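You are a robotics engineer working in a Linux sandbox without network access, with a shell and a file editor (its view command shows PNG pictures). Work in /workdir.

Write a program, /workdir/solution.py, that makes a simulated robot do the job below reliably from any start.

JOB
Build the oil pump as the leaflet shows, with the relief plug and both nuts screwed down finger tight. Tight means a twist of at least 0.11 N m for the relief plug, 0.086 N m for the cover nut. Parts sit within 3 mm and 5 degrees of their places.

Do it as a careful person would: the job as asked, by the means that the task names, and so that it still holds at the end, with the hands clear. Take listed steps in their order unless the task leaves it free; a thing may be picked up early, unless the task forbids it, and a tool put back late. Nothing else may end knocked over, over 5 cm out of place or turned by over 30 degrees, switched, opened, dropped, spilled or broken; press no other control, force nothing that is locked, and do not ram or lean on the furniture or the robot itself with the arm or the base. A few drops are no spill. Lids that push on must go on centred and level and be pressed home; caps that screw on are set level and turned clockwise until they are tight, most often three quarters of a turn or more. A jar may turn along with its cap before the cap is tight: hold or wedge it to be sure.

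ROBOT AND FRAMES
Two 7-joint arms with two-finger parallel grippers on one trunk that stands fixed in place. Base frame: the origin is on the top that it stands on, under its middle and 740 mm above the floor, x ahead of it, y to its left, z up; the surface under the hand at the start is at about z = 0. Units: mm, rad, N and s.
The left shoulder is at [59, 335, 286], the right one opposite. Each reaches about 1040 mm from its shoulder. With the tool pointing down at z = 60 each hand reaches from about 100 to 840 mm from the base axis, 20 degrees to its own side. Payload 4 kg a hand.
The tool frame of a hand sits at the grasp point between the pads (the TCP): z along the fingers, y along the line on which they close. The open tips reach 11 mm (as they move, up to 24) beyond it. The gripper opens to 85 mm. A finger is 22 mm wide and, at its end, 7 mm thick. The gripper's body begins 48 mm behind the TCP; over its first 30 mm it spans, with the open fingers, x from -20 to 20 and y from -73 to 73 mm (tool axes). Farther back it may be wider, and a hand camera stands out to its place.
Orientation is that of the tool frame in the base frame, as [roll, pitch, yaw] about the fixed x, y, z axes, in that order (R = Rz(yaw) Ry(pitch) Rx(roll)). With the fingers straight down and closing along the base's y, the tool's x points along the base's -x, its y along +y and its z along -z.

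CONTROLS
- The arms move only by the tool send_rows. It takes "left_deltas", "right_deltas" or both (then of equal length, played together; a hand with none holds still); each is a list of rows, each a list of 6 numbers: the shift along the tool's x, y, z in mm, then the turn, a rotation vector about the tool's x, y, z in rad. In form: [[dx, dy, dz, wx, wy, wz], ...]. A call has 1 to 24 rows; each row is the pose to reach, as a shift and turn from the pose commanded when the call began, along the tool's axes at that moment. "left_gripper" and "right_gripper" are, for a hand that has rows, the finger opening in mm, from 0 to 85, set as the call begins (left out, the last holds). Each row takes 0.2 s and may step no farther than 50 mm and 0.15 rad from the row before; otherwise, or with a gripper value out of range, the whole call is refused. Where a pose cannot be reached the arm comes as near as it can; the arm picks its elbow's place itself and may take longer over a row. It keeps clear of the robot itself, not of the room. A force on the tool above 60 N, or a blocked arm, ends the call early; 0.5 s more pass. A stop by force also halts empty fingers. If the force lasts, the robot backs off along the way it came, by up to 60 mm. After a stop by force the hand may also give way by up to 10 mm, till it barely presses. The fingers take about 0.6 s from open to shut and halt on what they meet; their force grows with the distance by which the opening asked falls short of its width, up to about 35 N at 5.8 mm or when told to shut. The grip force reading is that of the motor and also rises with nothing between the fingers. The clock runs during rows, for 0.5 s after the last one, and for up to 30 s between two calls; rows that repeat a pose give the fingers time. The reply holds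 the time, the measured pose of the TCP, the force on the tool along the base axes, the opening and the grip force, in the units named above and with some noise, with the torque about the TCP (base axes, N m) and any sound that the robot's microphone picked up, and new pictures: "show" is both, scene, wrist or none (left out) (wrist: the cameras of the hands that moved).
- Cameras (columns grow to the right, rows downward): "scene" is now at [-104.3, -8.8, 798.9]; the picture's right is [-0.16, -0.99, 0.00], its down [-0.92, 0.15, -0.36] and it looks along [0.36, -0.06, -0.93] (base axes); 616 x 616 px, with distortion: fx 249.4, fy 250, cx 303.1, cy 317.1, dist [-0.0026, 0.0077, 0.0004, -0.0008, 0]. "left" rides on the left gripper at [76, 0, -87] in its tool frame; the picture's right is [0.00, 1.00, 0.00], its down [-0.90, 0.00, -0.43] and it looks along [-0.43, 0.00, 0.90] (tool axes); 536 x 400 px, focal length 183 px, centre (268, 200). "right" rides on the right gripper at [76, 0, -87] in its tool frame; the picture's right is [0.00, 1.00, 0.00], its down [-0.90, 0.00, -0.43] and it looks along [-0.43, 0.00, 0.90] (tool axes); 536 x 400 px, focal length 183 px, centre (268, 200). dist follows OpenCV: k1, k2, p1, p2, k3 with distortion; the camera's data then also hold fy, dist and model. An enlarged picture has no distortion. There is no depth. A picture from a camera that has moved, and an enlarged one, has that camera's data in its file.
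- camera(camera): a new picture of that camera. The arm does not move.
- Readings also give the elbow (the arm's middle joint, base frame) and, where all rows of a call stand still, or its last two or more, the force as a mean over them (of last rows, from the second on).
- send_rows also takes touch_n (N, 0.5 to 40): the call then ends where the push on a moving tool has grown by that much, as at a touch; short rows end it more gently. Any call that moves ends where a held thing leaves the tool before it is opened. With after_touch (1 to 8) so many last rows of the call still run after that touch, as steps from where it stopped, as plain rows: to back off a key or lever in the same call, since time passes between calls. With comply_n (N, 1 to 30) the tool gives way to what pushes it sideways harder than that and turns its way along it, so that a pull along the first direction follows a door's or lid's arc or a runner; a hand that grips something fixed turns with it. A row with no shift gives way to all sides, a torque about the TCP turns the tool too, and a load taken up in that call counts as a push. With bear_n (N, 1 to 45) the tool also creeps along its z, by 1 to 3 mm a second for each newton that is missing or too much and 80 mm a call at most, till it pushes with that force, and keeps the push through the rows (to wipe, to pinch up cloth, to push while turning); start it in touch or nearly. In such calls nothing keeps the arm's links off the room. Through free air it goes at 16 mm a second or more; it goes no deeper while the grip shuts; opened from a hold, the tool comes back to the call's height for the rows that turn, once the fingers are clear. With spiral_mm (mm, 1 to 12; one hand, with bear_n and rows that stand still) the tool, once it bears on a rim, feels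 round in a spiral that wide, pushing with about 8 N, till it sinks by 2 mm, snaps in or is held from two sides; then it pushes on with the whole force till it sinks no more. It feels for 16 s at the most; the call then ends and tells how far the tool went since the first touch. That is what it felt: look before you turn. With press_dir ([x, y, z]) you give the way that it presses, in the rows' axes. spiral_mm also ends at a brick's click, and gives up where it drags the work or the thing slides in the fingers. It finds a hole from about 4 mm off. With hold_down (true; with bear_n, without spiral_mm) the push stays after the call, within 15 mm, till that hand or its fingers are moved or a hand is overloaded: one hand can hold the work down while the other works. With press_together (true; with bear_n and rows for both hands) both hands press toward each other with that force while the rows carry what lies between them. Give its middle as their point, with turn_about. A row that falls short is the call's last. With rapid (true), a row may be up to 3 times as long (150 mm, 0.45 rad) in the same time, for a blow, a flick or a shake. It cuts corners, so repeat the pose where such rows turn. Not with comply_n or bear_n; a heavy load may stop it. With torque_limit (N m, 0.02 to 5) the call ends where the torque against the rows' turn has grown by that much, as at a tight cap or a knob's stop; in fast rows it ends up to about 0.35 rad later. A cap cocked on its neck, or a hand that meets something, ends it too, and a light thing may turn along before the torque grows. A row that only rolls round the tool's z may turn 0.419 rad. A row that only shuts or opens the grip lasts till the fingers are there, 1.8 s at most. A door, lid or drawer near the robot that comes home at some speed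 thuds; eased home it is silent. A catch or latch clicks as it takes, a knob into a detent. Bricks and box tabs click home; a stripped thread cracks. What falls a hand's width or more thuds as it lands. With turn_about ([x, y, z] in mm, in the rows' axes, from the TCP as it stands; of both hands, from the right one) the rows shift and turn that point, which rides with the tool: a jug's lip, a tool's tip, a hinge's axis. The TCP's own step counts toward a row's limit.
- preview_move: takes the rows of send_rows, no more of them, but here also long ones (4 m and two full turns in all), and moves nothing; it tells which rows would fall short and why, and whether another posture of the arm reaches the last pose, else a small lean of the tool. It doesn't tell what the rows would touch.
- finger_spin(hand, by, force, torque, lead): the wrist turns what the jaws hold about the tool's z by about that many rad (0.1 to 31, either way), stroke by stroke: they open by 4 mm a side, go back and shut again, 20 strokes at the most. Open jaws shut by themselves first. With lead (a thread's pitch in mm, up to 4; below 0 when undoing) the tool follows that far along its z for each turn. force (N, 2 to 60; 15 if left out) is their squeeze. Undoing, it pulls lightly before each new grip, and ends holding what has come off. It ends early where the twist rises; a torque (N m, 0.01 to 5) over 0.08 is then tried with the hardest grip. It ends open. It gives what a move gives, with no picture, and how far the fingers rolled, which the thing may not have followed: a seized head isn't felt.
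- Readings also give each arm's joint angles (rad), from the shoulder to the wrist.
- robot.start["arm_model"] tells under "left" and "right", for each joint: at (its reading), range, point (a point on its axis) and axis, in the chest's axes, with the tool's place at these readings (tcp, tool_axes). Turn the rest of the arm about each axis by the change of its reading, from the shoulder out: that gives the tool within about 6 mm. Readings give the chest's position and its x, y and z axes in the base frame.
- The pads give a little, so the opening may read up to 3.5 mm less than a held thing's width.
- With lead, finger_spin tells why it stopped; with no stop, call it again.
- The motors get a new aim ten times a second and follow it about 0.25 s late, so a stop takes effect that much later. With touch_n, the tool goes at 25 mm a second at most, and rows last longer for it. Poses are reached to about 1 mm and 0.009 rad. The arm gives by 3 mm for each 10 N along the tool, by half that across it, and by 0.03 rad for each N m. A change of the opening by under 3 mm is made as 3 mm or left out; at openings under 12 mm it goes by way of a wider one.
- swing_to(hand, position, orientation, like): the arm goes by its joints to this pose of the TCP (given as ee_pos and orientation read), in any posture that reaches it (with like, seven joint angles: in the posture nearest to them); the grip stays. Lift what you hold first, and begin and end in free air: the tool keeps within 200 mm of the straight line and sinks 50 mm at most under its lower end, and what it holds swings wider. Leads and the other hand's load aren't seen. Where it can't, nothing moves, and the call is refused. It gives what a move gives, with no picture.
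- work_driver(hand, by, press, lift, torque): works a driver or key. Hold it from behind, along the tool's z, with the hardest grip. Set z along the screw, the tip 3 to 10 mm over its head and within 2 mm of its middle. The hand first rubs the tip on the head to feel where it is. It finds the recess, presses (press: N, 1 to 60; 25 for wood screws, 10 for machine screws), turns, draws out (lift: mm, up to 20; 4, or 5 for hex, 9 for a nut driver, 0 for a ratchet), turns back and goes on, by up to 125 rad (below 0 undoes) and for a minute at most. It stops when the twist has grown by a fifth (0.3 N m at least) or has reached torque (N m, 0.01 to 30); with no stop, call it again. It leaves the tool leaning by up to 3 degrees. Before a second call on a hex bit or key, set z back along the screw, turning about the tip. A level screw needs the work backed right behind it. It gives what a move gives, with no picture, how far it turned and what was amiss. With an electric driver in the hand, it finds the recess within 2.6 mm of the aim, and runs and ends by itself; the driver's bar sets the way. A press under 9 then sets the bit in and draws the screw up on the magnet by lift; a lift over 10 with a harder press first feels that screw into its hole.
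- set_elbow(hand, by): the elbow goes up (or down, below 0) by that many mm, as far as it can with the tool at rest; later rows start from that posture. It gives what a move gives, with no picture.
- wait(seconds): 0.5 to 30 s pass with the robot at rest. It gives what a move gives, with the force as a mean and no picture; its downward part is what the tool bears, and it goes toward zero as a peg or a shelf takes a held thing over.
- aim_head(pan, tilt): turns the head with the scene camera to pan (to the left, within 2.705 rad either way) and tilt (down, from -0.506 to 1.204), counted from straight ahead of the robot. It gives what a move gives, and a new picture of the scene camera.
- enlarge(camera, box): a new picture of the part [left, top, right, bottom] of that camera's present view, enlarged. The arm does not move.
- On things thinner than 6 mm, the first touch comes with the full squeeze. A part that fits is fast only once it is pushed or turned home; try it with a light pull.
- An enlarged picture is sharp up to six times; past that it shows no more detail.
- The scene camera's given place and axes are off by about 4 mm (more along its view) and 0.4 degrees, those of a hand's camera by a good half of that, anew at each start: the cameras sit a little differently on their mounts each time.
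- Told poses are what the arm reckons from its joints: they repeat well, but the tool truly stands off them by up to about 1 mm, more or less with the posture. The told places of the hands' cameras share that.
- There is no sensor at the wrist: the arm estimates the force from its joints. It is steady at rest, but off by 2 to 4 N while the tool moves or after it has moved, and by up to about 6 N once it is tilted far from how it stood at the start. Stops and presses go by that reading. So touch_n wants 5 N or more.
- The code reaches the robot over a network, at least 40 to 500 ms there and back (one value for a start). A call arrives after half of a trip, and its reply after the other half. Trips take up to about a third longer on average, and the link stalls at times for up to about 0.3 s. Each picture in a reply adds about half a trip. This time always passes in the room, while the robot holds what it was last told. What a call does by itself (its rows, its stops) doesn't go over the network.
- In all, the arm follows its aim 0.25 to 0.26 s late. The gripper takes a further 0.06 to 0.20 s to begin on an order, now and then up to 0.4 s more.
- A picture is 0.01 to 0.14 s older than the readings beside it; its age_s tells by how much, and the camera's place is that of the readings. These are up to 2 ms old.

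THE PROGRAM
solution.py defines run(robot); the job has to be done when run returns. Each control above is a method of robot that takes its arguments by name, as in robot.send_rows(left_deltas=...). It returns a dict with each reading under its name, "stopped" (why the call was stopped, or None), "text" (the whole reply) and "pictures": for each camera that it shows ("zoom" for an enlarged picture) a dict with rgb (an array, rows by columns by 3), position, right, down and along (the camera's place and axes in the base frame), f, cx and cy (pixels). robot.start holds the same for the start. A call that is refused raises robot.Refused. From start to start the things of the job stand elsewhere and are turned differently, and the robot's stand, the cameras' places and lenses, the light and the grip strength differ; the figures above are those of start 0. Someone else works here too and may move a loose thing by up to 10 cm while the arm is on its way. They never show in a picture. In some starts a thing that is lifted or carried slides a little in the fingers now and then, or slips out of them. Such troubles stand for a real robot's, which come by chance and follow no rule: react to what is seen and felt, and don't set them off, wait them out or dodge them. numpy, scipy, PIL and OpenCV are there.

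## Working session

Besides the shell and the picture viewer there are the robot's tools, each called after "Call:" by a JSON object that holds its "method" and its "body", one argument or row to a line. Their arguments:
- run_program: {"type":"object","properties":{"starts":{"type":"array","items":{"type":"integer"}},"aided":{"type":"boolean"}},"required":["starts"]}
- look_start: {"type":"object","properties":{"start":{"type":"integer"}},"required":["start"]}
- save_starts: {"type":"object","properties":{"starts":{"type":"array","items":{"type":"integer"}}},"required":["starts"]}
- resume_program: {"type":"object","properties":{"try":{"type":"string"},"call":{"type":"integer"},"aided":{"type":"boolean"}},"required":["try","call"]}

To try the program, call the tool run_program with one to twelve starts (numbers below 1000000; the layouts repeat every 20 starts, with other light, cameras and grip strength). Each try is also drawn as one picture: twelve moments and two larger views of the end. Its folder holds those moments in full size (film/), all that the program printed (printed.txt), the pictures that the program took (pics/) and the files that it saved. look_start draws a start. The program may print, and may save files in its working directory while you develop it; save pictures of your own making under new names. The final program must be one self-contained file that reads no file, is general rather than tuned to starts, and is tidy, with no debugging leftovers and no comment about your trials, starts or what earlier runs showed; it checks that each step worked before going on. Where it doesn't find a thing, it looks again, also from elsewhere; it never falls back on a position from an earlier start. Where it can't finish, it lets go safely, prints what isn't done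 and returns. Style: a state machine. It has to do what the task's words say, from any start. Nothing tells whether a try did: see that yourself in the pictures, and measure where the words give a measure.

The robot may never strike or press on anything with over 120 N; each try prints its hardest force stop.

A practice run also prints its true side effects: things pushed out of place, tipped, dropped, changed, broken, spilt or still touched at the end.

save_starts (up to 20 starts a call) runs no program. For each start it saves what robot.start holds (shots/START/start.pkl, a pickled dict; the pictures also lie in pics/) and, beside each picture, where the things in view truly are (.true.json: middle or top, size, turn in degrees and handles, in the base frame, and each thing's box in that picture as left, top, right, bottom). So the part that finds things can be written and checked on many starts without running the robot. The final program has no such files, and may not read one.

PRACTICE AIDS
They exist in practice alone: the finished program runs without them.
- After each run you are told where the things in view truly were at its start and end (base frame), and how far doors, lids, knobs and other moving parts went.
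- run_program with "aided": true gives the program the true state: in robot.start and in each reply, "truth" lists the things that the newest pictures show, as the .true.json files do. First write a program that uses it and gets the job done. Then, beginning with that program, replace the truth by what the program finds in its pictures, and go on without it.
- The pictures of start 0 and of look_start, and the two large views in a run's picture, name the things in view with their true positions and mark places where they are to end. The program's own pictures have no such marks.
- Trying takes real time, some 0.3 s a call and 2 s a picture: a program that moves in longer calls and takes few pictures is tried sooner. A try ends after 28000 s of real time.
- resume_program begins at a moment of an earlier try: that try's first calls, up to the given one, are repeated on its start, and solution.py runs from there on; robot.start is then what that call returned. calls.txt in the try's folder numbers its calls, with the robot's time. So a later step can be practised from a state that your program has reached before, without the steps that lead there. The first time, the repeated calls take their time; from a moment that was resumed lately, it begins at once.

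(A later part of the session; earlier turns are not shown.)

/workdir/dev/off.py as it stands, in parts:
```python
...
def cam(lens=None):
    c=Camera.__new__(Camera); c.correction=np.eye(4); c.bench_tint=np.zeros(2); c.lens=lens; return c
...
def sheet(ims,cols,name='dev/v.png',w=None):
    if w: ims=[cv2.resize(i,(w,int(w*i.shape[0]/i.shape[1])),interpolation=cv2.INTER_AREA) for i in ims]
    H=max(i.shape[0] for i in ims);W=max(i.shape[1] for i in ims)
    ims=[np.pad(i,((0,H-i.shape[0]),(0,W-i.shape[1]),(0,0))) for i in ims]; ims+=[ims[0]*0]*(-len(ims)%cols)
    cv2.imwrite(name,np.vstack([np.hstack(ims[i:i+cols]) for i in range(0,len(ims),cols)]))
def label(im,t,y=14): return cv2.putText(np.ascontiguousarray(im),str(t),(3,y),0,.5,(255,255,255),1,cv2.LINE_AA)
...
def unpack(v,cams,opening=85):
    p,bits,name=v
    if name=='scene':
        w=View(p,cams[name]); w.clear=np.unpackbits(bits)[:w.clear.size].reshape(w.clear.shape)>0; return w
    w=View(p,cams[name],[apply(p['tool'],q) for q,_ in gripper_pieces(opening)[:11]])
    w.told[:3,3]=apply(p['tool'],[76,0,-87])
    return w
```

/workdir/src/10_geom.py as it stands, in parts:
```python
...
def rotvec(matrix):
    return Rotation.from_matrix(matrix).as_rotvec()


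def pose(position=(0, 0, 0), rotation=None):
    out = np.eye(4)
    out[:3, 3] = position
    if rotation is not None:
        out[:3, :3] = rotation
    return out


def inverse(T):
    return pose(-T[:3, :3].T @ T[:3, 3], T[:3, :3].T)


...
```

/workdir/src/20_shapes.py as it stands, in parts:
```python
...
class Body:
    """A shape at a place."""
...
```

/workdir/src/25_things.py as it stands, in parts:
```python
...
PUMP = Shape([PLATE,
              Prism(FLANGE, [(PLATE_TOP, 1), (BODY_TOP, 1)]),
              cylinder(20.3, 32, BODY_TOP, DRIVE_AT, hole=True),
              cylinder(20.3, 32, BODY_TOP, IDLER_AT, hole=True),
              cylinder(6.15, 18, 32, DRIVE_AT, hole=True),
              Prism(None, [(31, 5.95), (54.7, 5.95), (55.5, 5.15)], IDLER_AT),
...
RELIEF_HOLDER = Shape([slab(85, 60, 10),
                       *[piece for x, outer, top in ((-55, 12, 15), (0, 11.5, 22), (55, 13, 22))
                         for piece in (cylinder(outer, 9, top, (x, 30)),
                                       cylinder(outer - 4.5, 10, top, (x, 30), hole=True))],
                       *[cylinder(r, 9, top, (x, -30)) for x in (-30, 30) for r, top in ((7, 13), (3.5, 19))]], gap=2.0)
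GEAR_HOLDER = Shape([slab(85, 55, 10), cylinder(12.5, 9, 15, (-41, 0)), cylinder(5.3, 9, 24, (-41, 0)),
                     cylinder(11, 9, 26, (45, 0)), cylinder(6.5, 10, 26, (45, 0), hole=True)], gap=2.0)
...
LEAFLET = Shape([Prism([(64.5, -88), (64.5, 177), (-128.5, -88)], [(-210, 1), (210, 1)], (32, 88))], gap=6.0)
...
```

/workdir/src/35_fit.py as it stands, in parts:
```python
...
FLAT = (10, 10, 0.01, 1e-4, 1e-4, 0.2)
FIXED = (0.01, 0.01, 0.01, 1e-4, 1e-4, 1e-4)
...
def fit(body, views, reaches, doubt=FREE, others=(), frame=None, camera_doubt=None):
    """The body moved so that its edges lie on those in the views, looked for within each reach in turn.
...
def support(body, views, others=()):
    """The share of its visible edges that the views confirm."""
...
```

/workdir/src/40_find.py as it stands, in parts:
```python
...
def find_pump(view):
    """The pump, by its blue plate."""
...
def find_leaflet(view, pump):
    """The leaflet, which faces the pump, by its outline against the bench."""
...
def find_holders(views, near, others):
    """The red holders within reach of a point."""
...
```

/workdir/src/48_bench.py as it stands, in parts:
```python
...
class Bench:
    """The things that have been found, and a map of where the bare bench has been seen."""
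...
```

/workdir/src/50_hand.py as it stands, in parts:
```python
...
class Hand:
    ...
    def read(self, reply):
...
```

Call:
{"method": "run_program", "body": {
  "starts": [3,4,5,11,14,18,6,12,13,10],
  "aided": true
}}

```text
start 3: the program ran to its end; ended at 157 s after 109 calls; force stops 0; side effects: none; picture: runs/019_start3/film.png
truly, at the start (base frame, mm): drive gear middle [221.0, -193.0, 43.0], turned 60.0 degrees; idler gear middle [147.0, -58.0, 13.0], turned -161.0 degrees; relief plunger middle [426.0, -181.0, 10.0], turned 152.0 degrees; relief spring middle [353.0, -147.0, 28.0], turned -82.0 degrees; pump cover middle [422.0, 90.0, 14.0], turned 39.0 degrees; relief plug middle [375.0, -204.0, 23.0], turned -40.0 degrees; cover nut middle [361.0, -68.0, 6.0], turned -52.0 degrees; cover nut middle [196.0, -443.0, 6.0], turned -34.0 degrees; leaflet middle [594.0, -357.0, 133.0], turned -82.0 degrees; oil filter middle [680.0, 230.0, 55.0], turned -90.0 degrees; relief valve holder middle [295.0, -385.0, 11.0], turned -90.0 degrees; engine oil bottle middle [670.0, 350.0, 112.0], turned -82.0 degrees; brake cleaner can middle [680.0, -700.0, 108.0], turned -70.0 degrees
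truly, at the end (base frame, mm): idler gear middle [147.0, -58.0, 13.0], turned -161.0 degrees; relief plunger middle [426.0, -181.0, 10.0], turned 152.0 degrees; relief spring middle [353.0, -147.0, 28.0], turned -82.0 degrees; pump cover middle [422.0, 90.0, 14.0], turned 39.0 degrees; relief plug middle [375.0, -204.0, 23.0], turned -40.0 degrees; cover nut middle [361.0, -68.0, 6.0], turned -52.0 degrees; pump gear holder middle [185.0, 28.0, 13.0], turned -55.0 degrees; oil filter middle [680.0, 230.0, 55.0], turned -90.0 degrees; engine oil bottle middle [670.0, 350.0, 112.0], turned -82.0 degrees; leaflet middle [594.0, -357.0, 133.0], turned -82.0 degrees

start 4: the program ran to its end; ended at 174 s after 110 calls; force stops 0; side effects: none; picture: runs/019_start4/film.png
truly, at the start (base frame, mm): drive gear middle [448.0, -99.0, 43.0], turned 0.0 degrees; idler gear middle [275.0, 331.0, 19.0], turned 156.0 degrees; relief plunger middle [184.0, 101.0, 10.0], turned 138.0 degrees; relief spring middle [345.0, -283.0, 16.0], turned -109.0 degrees; pump cover middle [523.0, 270.0, 14.0], turned -96.0 degrees; relief plug middle [396.0, -89.0, 11.0], turned -35.0 degrees; cover nut middle [288.0, -216.0, 16.0], turned -145.0 degrees; cover nut middle [321.0, 100.0, 18.0], turned -167.0 degrees; pump gear holder middle [304.0, 252.0, 13.0], turned -120.0 degrees; leaflet middle [599.0, -117.0, 133.0], turned -90.0 degrees; relief valve holder middle [241.0, -192.0, 11.0], turned -90.0 degrees; oil filter middle [680.0, 430.0, 55.0], turned -90.0 degrees
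truly, at the end (base frame, mm): drive gear middle [448.0, -99.0, 43.0], turned 0.0 degrees; idler gear middle [275.0, 331.0, 19.0], turned 156.0 degrees; relief plunger middle [184.0, 101.0, 10.0], turned 138.0 degrees; relief spring middle [345.0, -283.0, 16.0], turned -109.0 degrees; pump cover middle [523.0, 270.0, 14.0], turned -96.0 degrees; relief plug middle [396.0, -89.0, 11.0], turned -35.0 degrees; cover nut middle [288.0, -216.0, 16.0], turned -145.0 degrees; cover nut middle [321.0, 100.0, 18.0], turned -167.0 degrees; pump gear holder middle [304.0, 252.0, 13.0], turned -120.0 degrees; oil filter middle [680.0, 430.0, 55.0], turned -90.0 degrees

start 5: the program ran to its end; ended at 168 s after 110 calls; force stops 0; side effects: none; picture: runs/019_start5/film.png
truly, at the start (base frame, mm): drive gear middle [194.0, 212.0, 43.0], turned 122.0 degrees; idler gear middle [449.0, 31.0, 13.0], turned -117.0 degrees; relief plunger middle [175.0, -175.0, 10.0], turned -55.0 degrees; relief spring middle [228.0, 107.0, 6.0], turned 89.0 degrees; pump cover middle [570.0, 285.0, 14.0], turned 57.0 degrees; relief plug middle [218.0, 5.0, 11.0], turned -88.0 degrees; cover nut middle [295.0, -52.0, 18.0], turned 135.0 degrees; cover nut middle [361.0, -70.0, 8.0], turned -8.0 degrees; leaflet middle [610.0, -98.0, 133.0], turned -92.0 degrees; relief valve holder middle [295.0, -185.0, 11.0], turned -90.0 degrees; oil filter middle [680.0, 430.0, 55.0], turned -90.0 degrees; engine oil bottle middle [670.0, 550.0, 112.0], turned -82.0 degrees; pump gear holder middle [295.0, 245.0, 13.0], turned -90.0 degrees
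truly, at the end (base frame, mm): drive gear middle [194.0, 212.0, 43.0], turned 122.0 degrees; idler gear middle [449.0, 31.0, 13.0], turned -117.0 degrees; relief plunger middle [175.0, -175.0, 10.0], turned -55.0 degrees; relief spring middle [228.0, 107.0, 6.0], turned 89.0 degrees; pump cover middle [570.0, 285.0, 14.0], turned 57.0 degrees; relief plug middle [218.0, 5.0, 11.0], turned -88.0 degrees; cover nut middle [295.0, -52.0, 18.0], turned 135.0 degrees; cover nut middle [361.0, -70.0, 8.0], turned -8.0 degrees; oil filter middle [680.0, 430.0, 55.0], turned -90.0 degrees; leaflet middle [610.0, -98.0, 133.0], turned -92.0 degrees; pump gear holder middle [295.0, 245.0, 13.0], turned -90.0 degrees; engine oil bottle middle [670.0, 550.0, 112.0], turned -82.0 degrees

start 11: the program ran to its end; ended at 163 s after 111 calls; force stops 0; side effects: none; picture: runs/019_start11/film.png
truly, at the start (base frame, mm): drive gear middle [508.0, 480.0, 43.0], turned -105.0 degrees; idler gear middle [392.0, 167.0, 19.0], turned 72.0 degrees; relief plunger middle [252.0, 348.0, 10.0], turned -73.0 degrees; relief spring middle [199.0, 60.0, 16.0], turned 90.0 degrees; pump cover middle [662.0, 195.0, 14.0], turned 63.0 degrees; relief plug middle [152.0, 191.0, 21.0], turned 45.0 degrees; cover nut middle [438.0, 245.0, 8.0], turned 131.0 degrees; cover nut middle [188.0, 1.0, 6.0], turned -162.0 degrees; leaflet middle [426.0, -66.0, 133.0], turned -142.0 degrees; pump gear holder middle [411.0, 452.0, 13.0], turned -150.0 degrees
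truly, at the end (base frame, mm): drive gear middle [508.0, 480.0, 43.0], turned -105.0 degrees; idler gear middle [392.0, 167.0, 19.0], turned 72.0 degrees; relief plunger middle [252.0, 348.0, 10.0], turned -73.0 degrees; relief spring middle [199.0, 60.0, 16.0], turned 90.0 degrees; pump cover middle [662.0, 195.0, 14.0], turned 63.0 degrees; relief plug middle [152.0, 191.0, 21.0], turned 45.0 degrees; pump gear holder middle [411.0, 452.0, 13.0], turned -150.0 degrees; brake cleaner can middle [198.0, -410.0, 108.0], turned -115.0 degrees; oil filter middle [856.0, 247.0, 55.0], turned -135.0 degrees; engine oil bottle middle [933.0, 339.0, 112.0], turned -127.0 degrees

start 14: the program ran to its end; ended at 191 s after 114 calls; force stops 0; side effects: none; picture: runs/019_start14/film.png
truly, at the start (base frame, mm): drive gear middle [349.0, 157.0, 43.0], turned -169.0 degrees; idler gear middle [313.0, 421.0, 23.0], turned -153.0 degrees; relief plunger middle [80.0, 101.0, 10.0], turned 99.0 degrees; relief spring middle [188.0, -32.0, 16.0], turned 103.0 degrees; pump cover middle [438.0, 399.0, 14.0], turned -7.0 degrees; relief plug middle [145.0, 35.0, 11.0], turned 19.0 degrees; cover nut middle [190.0, 229.0, 6.0], turned 91.0 degrees; cover nut middle [340.0, -30.0, 16.0], turned -64.0 degrees; engine oil bottle middle [620.0, 650.0, 112.0], turned -82.0 degrees; leaflet middle [556.0, -102.0, 133.0], turned -93.0 degrees; oil filter middle [630.0, 530.0, 55.0], turned -90.0 degrees; relief valve holder middle [316.0, -97.0, 11.0], turned -110.0 degrees; pump gear holder middle [282.0, 346.0, 13.0], turned -95.0 degrees; copper grease can middle [620.0, 880.0, 108.0], turned -105.0 degrees
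truly, at the end (base frame, mm): drive gear middle [349.0, 157.0, 43.0], turned -169.0 degrees; idler gear middle [313.0, 421.0, 23.0], turned -153.0 degrees; relief plunger middle [80.0, 101.0, 10.0], turned 99.0 degrees; relief spring middle [188.0, -32.0, 16.0], turned 103.0 degrees; pump cover middle [438.0, 399.0, 14.0], turned -7.0 degrees; relief plug middle [145.0, 35.0, 11.0], turned 19.0 degrees; cover nut middle [190.0, 229.0, 6.0], turned 91.0 degrees; pump gear holder middle [282.0, 346.0, 13.0], turned -95.0 degrees; oil filter middle [630.0, 530.0, 55.0], turned -90.0 degrees

start 18: the program ran to its end; ended at 226 s after 132 calls; force stops 0; side effects: none; picture: runs/019_start18/film.png
truly, at the start (base frame, mm): drive gear middle [348.0, 402.0, 19.0], turned -92.0 degrees; idler gear middle [253.0, 477.0, 23.0], turned -123.0 degrees; relief plunger middle [355.0, 305.0, 10.0], turned 72.0 degrees; relief spring middle [199.0, -113.0, 6.0], turned -10.0 degrees; pump cover middle [421.0, 462.0, 14.0], turned -102.0 degrees; relief plug middle [327.0, 237.0, 23.0], turned -1.0 degrees; cover nut middle [378.0, 206.0, 6.0], turned 29.0 degrees; cover nut middle [253.0, -156.0, 6.0], turned -34.0 degrees; leaflet middle [552.0, 143.0, 133.0], turned -84.0 degrees; oil filter middle [630.0, 580.0, 55.0], turned -90.0 degrees; engine oil bottle middle [620.0, 700.0, 112.0], turned -82.0 degrees; relief valve holder middle [164.0, -3.0, 11.0], turned -100.0 degrees; pump gear holder middle [217.0, 423.0, 13.0], turned -83.0 degrees
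truly, at the end (base frame, mm): drive gear middle [348.0, 402.0, 19.0], turned -92.0 degrees; idler gear middle [253.0, 477.0, 23.0], turned -123.0 degrees; relief plunger middle [355.0, 305.0, 10.0], turned 72.0 degrees; relief spring middle [199.0, -113.0, 6.0], turned -10.0 degrees; pump cover middle [421.0, 462.0, 14.0], turned -102.0 degrees; relief plug middle [327.0, 237.0, 23.0], turned -1.0 degrees; cover nut middle [378.0, 206.0, 6.0], turned 29.0 degrees; cover nut middle [253.0, -156.0, 6.0], turned -34.0 degrees; pump gear holder middle [217.0, 423.0, 13.0], turned -83.0 degrees; oil filter middle [630.0, 580.0, 55.0], turned -90.0 degrees; engine oil bottle middle [620.0, 700.0, 112.0], turned -82.0 degrees; leaflet middle [552.0, 143.0, 133.0], turned -84.0 degrees

start 6: the program ran to its end; ended at 217 s after 124 calls; force stops 0; side effects: none; picture: runs/019_start6/film.png
truly, at the start (base frame, mm): drive gear middle [330.0, 391.0, 43.0], turned -72.0 degrees; idler gear middle [395.0, 358.0, 13.0], turned 90.0 degrees; relief plunger middle [124.0, 72.0, 10.0], turned -37.0 degrees; relief spring middle [107.0, 186.0, 16.0], turned -52.0 degrees; pump cover middle [387.0, 231.0, 14.0], turned -61.0 degrees; relief plug middle [273.0, -147.0, 11.0], turned 70.0 degrees; cover nut middle [157.0, -210.0, 6.0], turned -74.0 degrees; leaflet middle [430.0, -88.0, 133.0], turned -83.0 degrees; oil filter middle [580.0, 530.0, 55.0], turned -90.0 degrees; engine oil bottle middle [570.0, 650.0, 112.0], turned -82.0 degrees; pump gear holder middle [195.0, 345.0, 13.0], turned -90.0 degrees; relief valve holder middle [167.0, -68.0, 11.0], turned -83.0 degrees
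truly, at the end (base frame, mm): drive gear middle [330.0, 391.0, 43.0], turned -72.0 degrees; idler gear middle [395.0, 358.0, 13.0], turned 90.0 degrees; relief plunger middle [124.0, 72.0, 10.0], turned -37.0 degrees; relief spring middle [107.0, 186.0, 16.0], turned -52.0 degrees; pump cover middle [387.0, 231.0, 14.0], turned -61.0 degrees; relief plug middle [273.0, -147.0, 11.0], turned 70.0 degrees; cover nut middle [157.0, -210.0, 6.0], turned -74.0 degrees; cover nut middle [89.0, 18.0, 6.0], turned -99.0 degrees; relief valve holder middle [167.0, -68.0, 11.0], turned -83.0 degrees; leaflet middle [430.0, -88.0, 133.0], turned -83.0 degrees

start 12: the program ran to its end; ended at 213 s after 112 calls; force stops 0; side effects: none; picture: runs/019_start12/film.png
truly, at the start (base frame, mm): drive gear middle [184.0, 423.0, 43.0], turned 47.0 degrees; idler gear middle [474.0, 201.0, 13.0], turned 158.0 degrees; relief plunger middle [391.0, -201.0, 10.0], turned -116.0 degrees; relief spring middle [428.0, 30.0, 16.0], turned 164.0 degrees; pump cover middle [486.0, 366.0, 14.0], turned 158.0 degrees; relief plug middle [318.0, -188.0, 11.0], turned -68.0 degrees; cover nut middle [203.0, -149.0, 6.0], turned 102.0 degrees; cover nut middle [182.0, -45.0, 6.0], turned -123.0 degrees; leaflet middle [561.0, -88.0, 133.0], turned -88.0 degrees; relief valve holder middle [298.0, -87.0, 11.0], turned -93.0 degrees; pump gear holder middle [297.0, 370.0, 13.0], turned -57.0 degrees; oil filter middle [680.0, 530.0, 55.0], turned -90.0 degrees; engine oil bottle middle [670.0, 650.0, 112.0], turned -82.0 degrees
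truly, at the end (base frame, mm): drive gear middle [184.0, 423.0, 43.0], turned 47.0 degrees; idler gear middle [474.0, 201.0, 13.0], turned 158.0 degrees; relief plunger middle [391.0, -201.0, 10.0], turned -116.0 degrees; relief spring middle [428.0, 30.0, 16.0], turned 164.0 degrees; pump cover middle [486.0, 366.0, 14.0], turned 158.0 degrees; relief plug middle [318.0, -188.0, 11.0], turned -68.0 degrees; pump gear holder middle [297.0, 370.0, 13.0], turned -57.0 degrees

start 13: the program ran to its end; ended at 161 s after 109 calls; force stops 0; side effects: none; picture: runs/019_start13/film.png
truly, at the start (base frame, mm): drive gear middle [152.0, -219.0, 43.0], turned -173.0 degrees; idler gear middle [194.0, -56.0, 13.0], turned 77.0 degrees; relief plunger middle [226.0, -254.0, 10.0], turned -6.0 degrees; relief spring middle [446.0, -417.0, 26.0], turned 129.0 degrees; pump cover middle [180.0, 133.0, 14.0], turned -163.0 degrees; relief plug middle [614.0, -417.0, 11.0], turned -71.0 degrees; cover nut middle [336.0, -260.0, 18.0], turned -147.0 degrees; cover nut middle [582.0, -391.0, 6.0], turned 34.0 degrees; relief valve holder middle [416.0, -413.0, 11.0], turned -11.0 degrees; leaflet middle [653.0, -117.0, 133.0], turned -37.0 degrees
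truly, at the end (base frame, mm): drive gear middle [152.0, -219.0, 43.0], turned -173.0 degrees; idler gear middle [194.0, -56.0, 13.0], turned 77.0 degrees; relief plunger middle [226.0, -254.0, 10.0], turned -6.0 degrees; relief spring middle [446.0, -417.0, 26.0], turned 129.0 degrees; pump cover middle [180.0, 133.0, 14.0], turned -163.0 degrees; relief plug middle [614.0, -417.0, 11.0], turned -71.0 degrees; cover nut middle [336.0, -260.0, 18.0], turned -147.0 degrees; cover nut middle [582.0, -391.0, 6.0], turned 34.0 degrees; oil filter middle [318.0, 361.0, 55.0], turned -45.0 degrees; engine oil bottle middle [226.0, 438.0, 112.0], turned -37.0 degrees; pump gear holder middle [137.0, -114.0, 13.0], turned -57.0 degrees; copper grease can middle [64.0, 601.0, 108.0], turned -60.0 degrees; brake fluid bottle middle [0.0, 679.0, 88.0], turned -45.0 degrees

start 10: the program ran to its end; ended at 164 s after 110 calls; force stops 0; side effects: none; picture: runs/019_start10/film.png
truly, at the start (base frame, mm): drive gear middle [322.0, 161.0, 53.0], turned -27.0 degrees; idler gear middle [194.0, 133.0, 13.0], turned -117.0 degrees; relief plunger middle [457.0, -179.0, 10.0], turned -162.0 degrees; relief spring middle [199.0, -150.0, 16.0], turned 178.0 degrees; pump cover middle [601.0, 189.0, 14.0], turned 25.0 degrees; relief plug middle [307.0, -181.0, 11.0], turned -104.0 degrees; cover nut middle [458.0, -122.0, 6.0], turned -113.0 degrees; cover nut middle [361.0, -130.0, 18.0], turned -144.0 degrees; pump gear holder middle [297.0, 151.0, 13.0], turned -85.0 degrees; leaflet middle [624.0, -165.0, 133.0], turned -87.0 degrees; relief valve holder middle [295.0, -285.0, 11.0], turned -90.0 degrees; oil filter middle [680.0, 330.0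, 55.0], turned -90.0 degrees; engine oil bottle middle [670.0, 450.0, 112.0], turned -82.0 degrees
truly, at the end (base frame, mm): drive gear middle [322.0, 161.0, 53.0], turned -27.0 degrees; idler gear middle [194.0, 133.0, 13.0], turned -117.0 degrees; relief plunger middle [457.0, -179.0, 10.0], turned -162.0 degrees; relief spring middle [199.0, -150.0, 16.0], turned 178.0 degrees; pump cover middle [601.0, 189.0, 14.0], turned 25.0 degrees; relief plug middle [307.0, -181.0, 11.0], turned -104.0 degrees; cover nut middle [458.0, -122.0, 6.0], turned -113.0 degrees; cover nut middle [361.0, -130.0, 18.0], turned -144.0 degrees; oil filter middle [680.0, 330.0, 55.0], turned -90.0 degrees; pump gear holder middle [297.0, 151.0, 13.0], turned -85.0 degrees; leaflet middle [624.0, -165.0, 133.0], turned -87.0 degrees; engine oil bottle middle [670.0, 450.0, 112.0], turned -82.0 degrees
```

```bash
cd /workdir; for s in 3 4 5 11 14 18 6 12 13 10; do cp runs/019_start$s/close.pkl data/close$s.pkl; echo "s$s"; grep -h " cal \|no way" runs/019_start$s/log.txt | sed 's/array//g' | cut -c1-250; done; cp runs/018_start2/close.pkl data/close2.pkl; cp runs/018_start9/close.pkl data/close9.pkl; du -sh runs data
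```

```text
s3
right cal [ 0.99 -0.44 -6.25] [ 0.    0.02 -0.  ] [ 299.7  -170.28   -0.  ] -89.93185249302265 0.7246616517221192 [([-0.02,  0.01,  0.02]), ([-0.06,  0.2 , -0.21]), ([-0.09,  0.04, -0.14]), ([ 0.21, -0.16, -0.15])] [ 0.16 -0.25] [ 0.18 -0.28]
s4
right cal [-0.89  0.11 -1.27] [-0.02 -0.05  0.01] [299.99  30.76  -0.  ] -89.97774557227028 0.7894963001802748 [([ 0.02,  0.02, -0.09]), ([ 0.04, -0.01, -0.06]), ([ 0.02, -0.06,  0.05]), ([-0.12,  0.01, -0.01])] [ 0.17 -0.25] [ 0.16 -0.29]
s5
right cal [-0.43 -0.09 -3.18] [0.04 0.06 0.01] [300.06  30.34  -0.  ] -90.02219469145449 0.7817909095166663 [([-0.02, -0.12, -0.25]), ([ 0.02, -0.05,  0.08]), ([0.05, 0.03, 0.08]), ([-0.1 ,  0.04, -0.02])] [ 0.17 -0.29] [ 0.2  -0.33]
s11
left cal [-0.94 -0.17  3.12] [-0.09 -0.02  0.01] [304.52 233.1    0.  ] -135.02643239013852 0.7933061916793549 [([-0.01,  0.13, -0.13]), ([0.15, 0.09, 0.3 ]), ([-0.01,  0.05,  0.3 ]), ([ 0.01, -0.02, -0.28])] [ 0.18 -0.3 ] [ 0.13 -0.23]
s14
right cal [ 1.25 -0.18 -0.63] [ 0.    0.01 -0.05] [250.53 129.9    0.  ] -89.8923342797386 0.724186978572175 [([-0.07,  0.04, -0.03]), ([ 0.08, -0.02, -0.13]), ([-0.14,  0.11,  0.07]), ([-0.07, -0.15,  0.45])] [ 0.12 -0.22] [ 0.2  -0.31]
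s18
right cal [ 0.64  0.46 -0.93] [ 0.06 -0.02 -0.05] [250.25 180.68  -0.  ] -89.83216834285379 0.7437759273090082 [([ 0.02, -0.1 , -0.19]), ([-0.29,  0.21,  0.24]), ([-0.02, -0.09,  0.19]), ([-0.02, -0.05,  0.44])] [ 0.13 -0.25] [ 0.19 -0.3 ]
left cal [-1.71 -1.6   0.48] [ 0.14 -0.02 -0.05] [249.96 180.28   0.  ] -89.98266779669908 0.7598520951984613 [([-0.12, -0.12,  0.11]), ([-0.05, -0.03, -0.3 ]), ([-0.07,  0.01, -0.07]), ([0.2 , 0.01, 0.15])] [ 0.17 -0.37] [ 0.19 -0.3 ]
s6
left cal [1.2  1.05 1.57] [ 0.03  0.01 -0.01] [199.72 129.69  -0.  ] -89.87112846623711 0.7744953749791003 [([-0.03,  0.13, -0.13]), ([-0.03, -0.01, -0.1 ]), ([-0.16, -0.02, -0.1 ]), ([ 0.14, -0.11,  0.03])] [ 0.16 -0.3 ] [ 0.19 -0.33]
s12
right cal [-1.89 -2.26 -2.12] [ 0.1  -0.15  0.09] [299.69 130.59   0.  ] -89.78399474523658 0.7465187544374753 [([-0.09, -0.03, -0.16]), ([0.77, 0.29, 0.04]), ([-0.  , -0.02, -0.24]), ([ 0.13, -0.03,  0.34])] [ 0.14 -0.28] [ 0.19 -0.37]
s13
right cal [-1.86  1.31 -0.97] [-0.02 -0.04  0.08] [ 332.52 -190.68   -0.  ] -44.976525885070835 0.7684245491108547 [([ 0.01, -0.04, -0.23]), ([-0.08,  0.01,  0.  ]), ([ 0.06, -0.12,  0.19]), ([-0.  , -0.01, -0.03])] [ 0.21 -0.3 ] [ 0.25 -0.32]
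s10
right cal [-0.67  0.78  0.56] [-0.05 -0.13 -0.08] [300.12 -70.18  -0.01] -89.87060944063667 0.7977682298632915 [([-0.03,  0.09, -0.12]), ([-0.01, -0.08,  0.26]), ([-0.07, -0.07,  0.07]), ([-0.27,  0.09, -0.36])] [ 0.09 -0.18] [ 0.09 -0.18]
1.1G	runs
456M	data
```

```bash
cd /workdir && cat > dev/t4.py <<'E'
exec(open('dev/off.py').read())
ims=[]
want=[(3,'spring'),(4,'idler'),(5,'plug'),(5,'spring'),(11,'idler'),(18,'drive'),(4,'spring'),(13,'spring'),(3,'plug'),(11,'plug'),(9,'plunger'),(4,'nut')]
for s,n in want:
    d=pickle.load(open(f'data/close{s}.pkl','rb')); cams={n:cam() for n in('left','right','scene')}
    t,vs=[p for p in d['parts'] if n in p[0]['name']][0]
    for v in vs[:3]: ims.append(label(unpack(v,cams).rgb[...,::-1],f'{s} {n}'))
sheet(ims,6,w=320)
E
python3 dev/t4.py
```

```text
(no output)
```

View /workdir/dev/v.png

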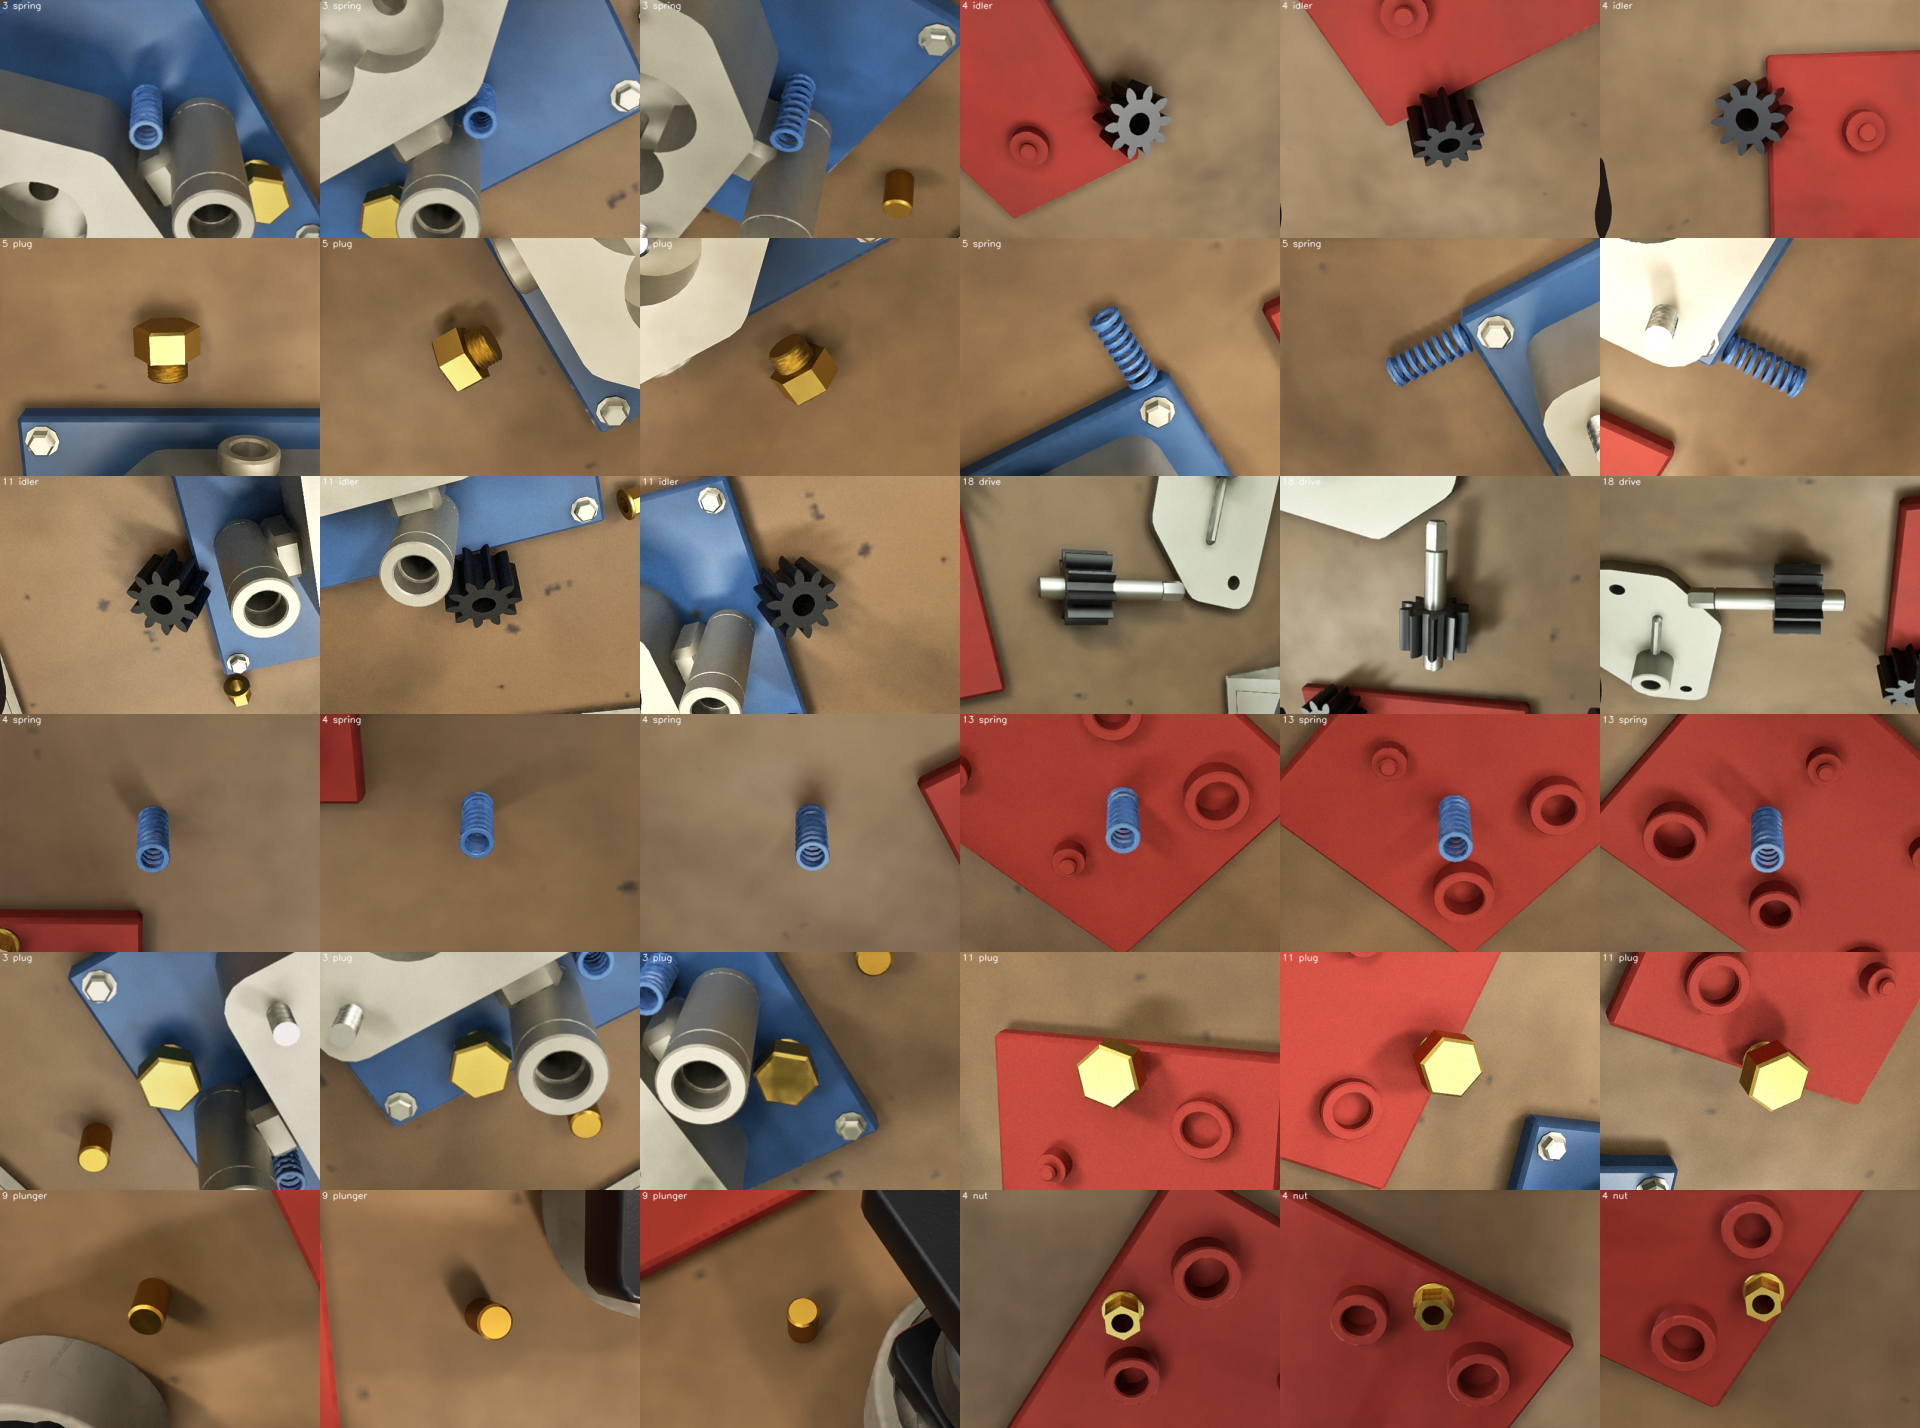

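```bash
cd /workdir && cat > dev/prep.py <<'E'
"""builds data/benchN.pkl: corrected scene + holders"""
exec(open('dev/off.py').read())
np.set_printoptions(precision=1,suppress=True,linewidth=200)
for s in map(int,sys.argv[1:]):
    d=pickle.load(open(f'data/close{s}.pkl','rb')); cams={n:cam() for n in('left','right','scene')}
    cams['scene'].bench_tint=d['scene_tint']; corr={}
    for side,c in d['cal'].items():
        vs=[unpack(v,cams) for v in c['views']]; p=Body(PUMP,c['pump']); CD=(2,2,3,.004,.004,.004)
        p=fit(p,vs,(10,6,4),FLAT); p=fit(p,vs,(4,3,2,1),FLAT,camera_doubt=CD); p=fit(p,vs,(1,.6,.5),FLAT,camera_doubt=CD)
        corr[side]=cams[side].correction
    wide=unpack(d['wide'],cams); tiles=[unpack(t,cams) for t in d['tiles']]
    rough=find_pump(wide)[1]; rough=fit(rough,tiles,(4,3,2),FLAT)
    sc=cams['scene']; M=rough.pose@inverse(p.pose); sc.correction=inverse(wide.told)@inverse(M)@wide.told
    fit(p,tiles,(4,3,2,1.5,1),FIXED,camera_doubt=(4,4,6,.007,.007,.007))
    leaf=find_leaflet(wide,p)[1]; hs=find_holders(tiles,p.middle,[p,leaf])
    err=[min((np.array(t['centre'])-h.middle for t in d['truth'] if 'holder' in t['name']),key=np.linalg.norm)[:2] for h in hs]
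    print(s,(rough.pose-p.pose)[:2,3],sc.correction[:3,3],np.degrees(rotvec(sc.correction[:3,:3]))*10,round(support(p,tiles),2),err,[np.array(t['centre'])-leaf.middle for t in d['truth'] if t['name']=='leaflet'][0])
    corr['scene']=sc.correction
    pickle.dump(dict(corr=corr,pump=p.pose,leaf=leaf.pose,holders=[(b.shape is GEAR_HOLDER,b.pose) for b in hs]),open(f'data/bench{s}.pkl','wb'))
E
cat >> dev/off.py <<'E'
SETS=[2,3,4,5,6,9,10,11,12,13,14,18]
def load(s):
    d=pickle.load(open(f'data/close{s}.pkl','rb')); b=pickle.load(open(f'data/bench{s}.pkl','rb')); cams={n:cam() for n in('left','right','scene')}
    for n,c in b['corr'].items(): cams[n].correction=c; cams[n].bench_tint=d['scene_tint'] if n=='scene' else d['cal'][n]['tint']
    bench=Bench([np.array([59,335,286.]),np.array([59,-335,286.])]); bench.pump=Body(PUMP,b['pump']); bench.leaflet=Body(LEAFLET,b['leaf'])
    bench.holders=[Body(GEAR_HOLDER if g else RELIEF_HOLDER,T) for g,T in b['holders']]
    return d,cams,bench
E
export OMP_NUM_THREADS=1; (python3 dev/prep.py 2 3 4 5 6 9 > /tmp/a.txt 2>&1 &  python3 dev/prep.py 10 11 12 13 14 18 > /tmp/b.txt 2>&1; wait); cat /tmp/a.txt /tmp/b.txt | sed 's/array//g'
```

```text
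2 [ 7.2 -1.9] [-2.1  2.5  4.2] [-2.7  1.3 -1.2] 0.75 [([1.2, 0.3]), ([ 2.3, -1.4])] [-5.   2.3  0.5]
3 [-4.6  1. ] [-0.7 -1.   2.3] [ 1.9  1.  -0.6] 0.76 [([ 1.6, -1.4]), ([0.5, 0.9])] [-3.9  1.1  0.5]
4 [-2.6 -3.9] [-0.7  0.8 -1.4] [ 2.1 -1.9 -2.3] 0.81 [([ 1.3, -1.4]), ([ 0. , -0.8])] [-3.1  1.   0.5]
5 [2.2 0.2] [0.3 1.4 1.2] [-0.4 -0.1  2.3] 0.81 [([ 1.1, -1.3]), ([ 0.5, -0.8])] [-3.3 -0.   0.5]
6 [3.2 6.3] [ 2.5  4.1 -0.1] [ 1.1  2.  -2.3] 0.81 [([ 1.4, -0.8]), ([ 0.6, -0.3])] [-2.3 -2.9  0.5]
9 [3.8 1.5] [-3.   1.6 -1. ] [-1.1  2.6 -1.1] 0.82 [([ 1.2, -0.4]), ([-1.4,  0.2])] [-1.1  4.6  0.5]
10 [ 6.  -1.6] [ 1.   2.3 -3.1] [-2.2 -1.7 -2.7] 0.83 [([ 0.2, -0.4]), ([ 0.8, -0.4])] [-7.2  1.2  0.5]
11 [ 1.4 -5.7] [-3.8  2.4  0.5] [ 1.2 -1.3 -1.7] 0.8 [([-0.3,  1.2]), ([-0.2, -0.9])] [-5.4  0.8  0.5]
12 [-3.4  3.5] [ 0.3 -0.6 -8.7] [1.3 3.3 0.4] 0.81 [([ 0.6, -1.1]), ([ 2. , -0.1])] [-2.2 -4.6  0.5]
13 [-6.5 -7.9] [-1.6 -0.3  4.6] [ 3.5 -3.7 -0.6] 0.74 [([ 1.2, -1.9]), ([ 0.4, -1.5])] [-1.7 -0.5  0.5]
14 [-2.  -6.8] [-3.6  0.7 -1.4] [ 1.7 -1.8  0.2] 0.79 [([-0.8, -0.4]), ([0.1, 0. ])] [-3.9 -3.3  0.5]
18 [-6.6 -5.1] [-1.4 -1.1 -6. ] [ 3.9 -0.9 -1.3] 0.76 [([ 1.5, -0. ]), ([ 0.6, -0.6])] [-1.3 -5.1  0.5]
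```

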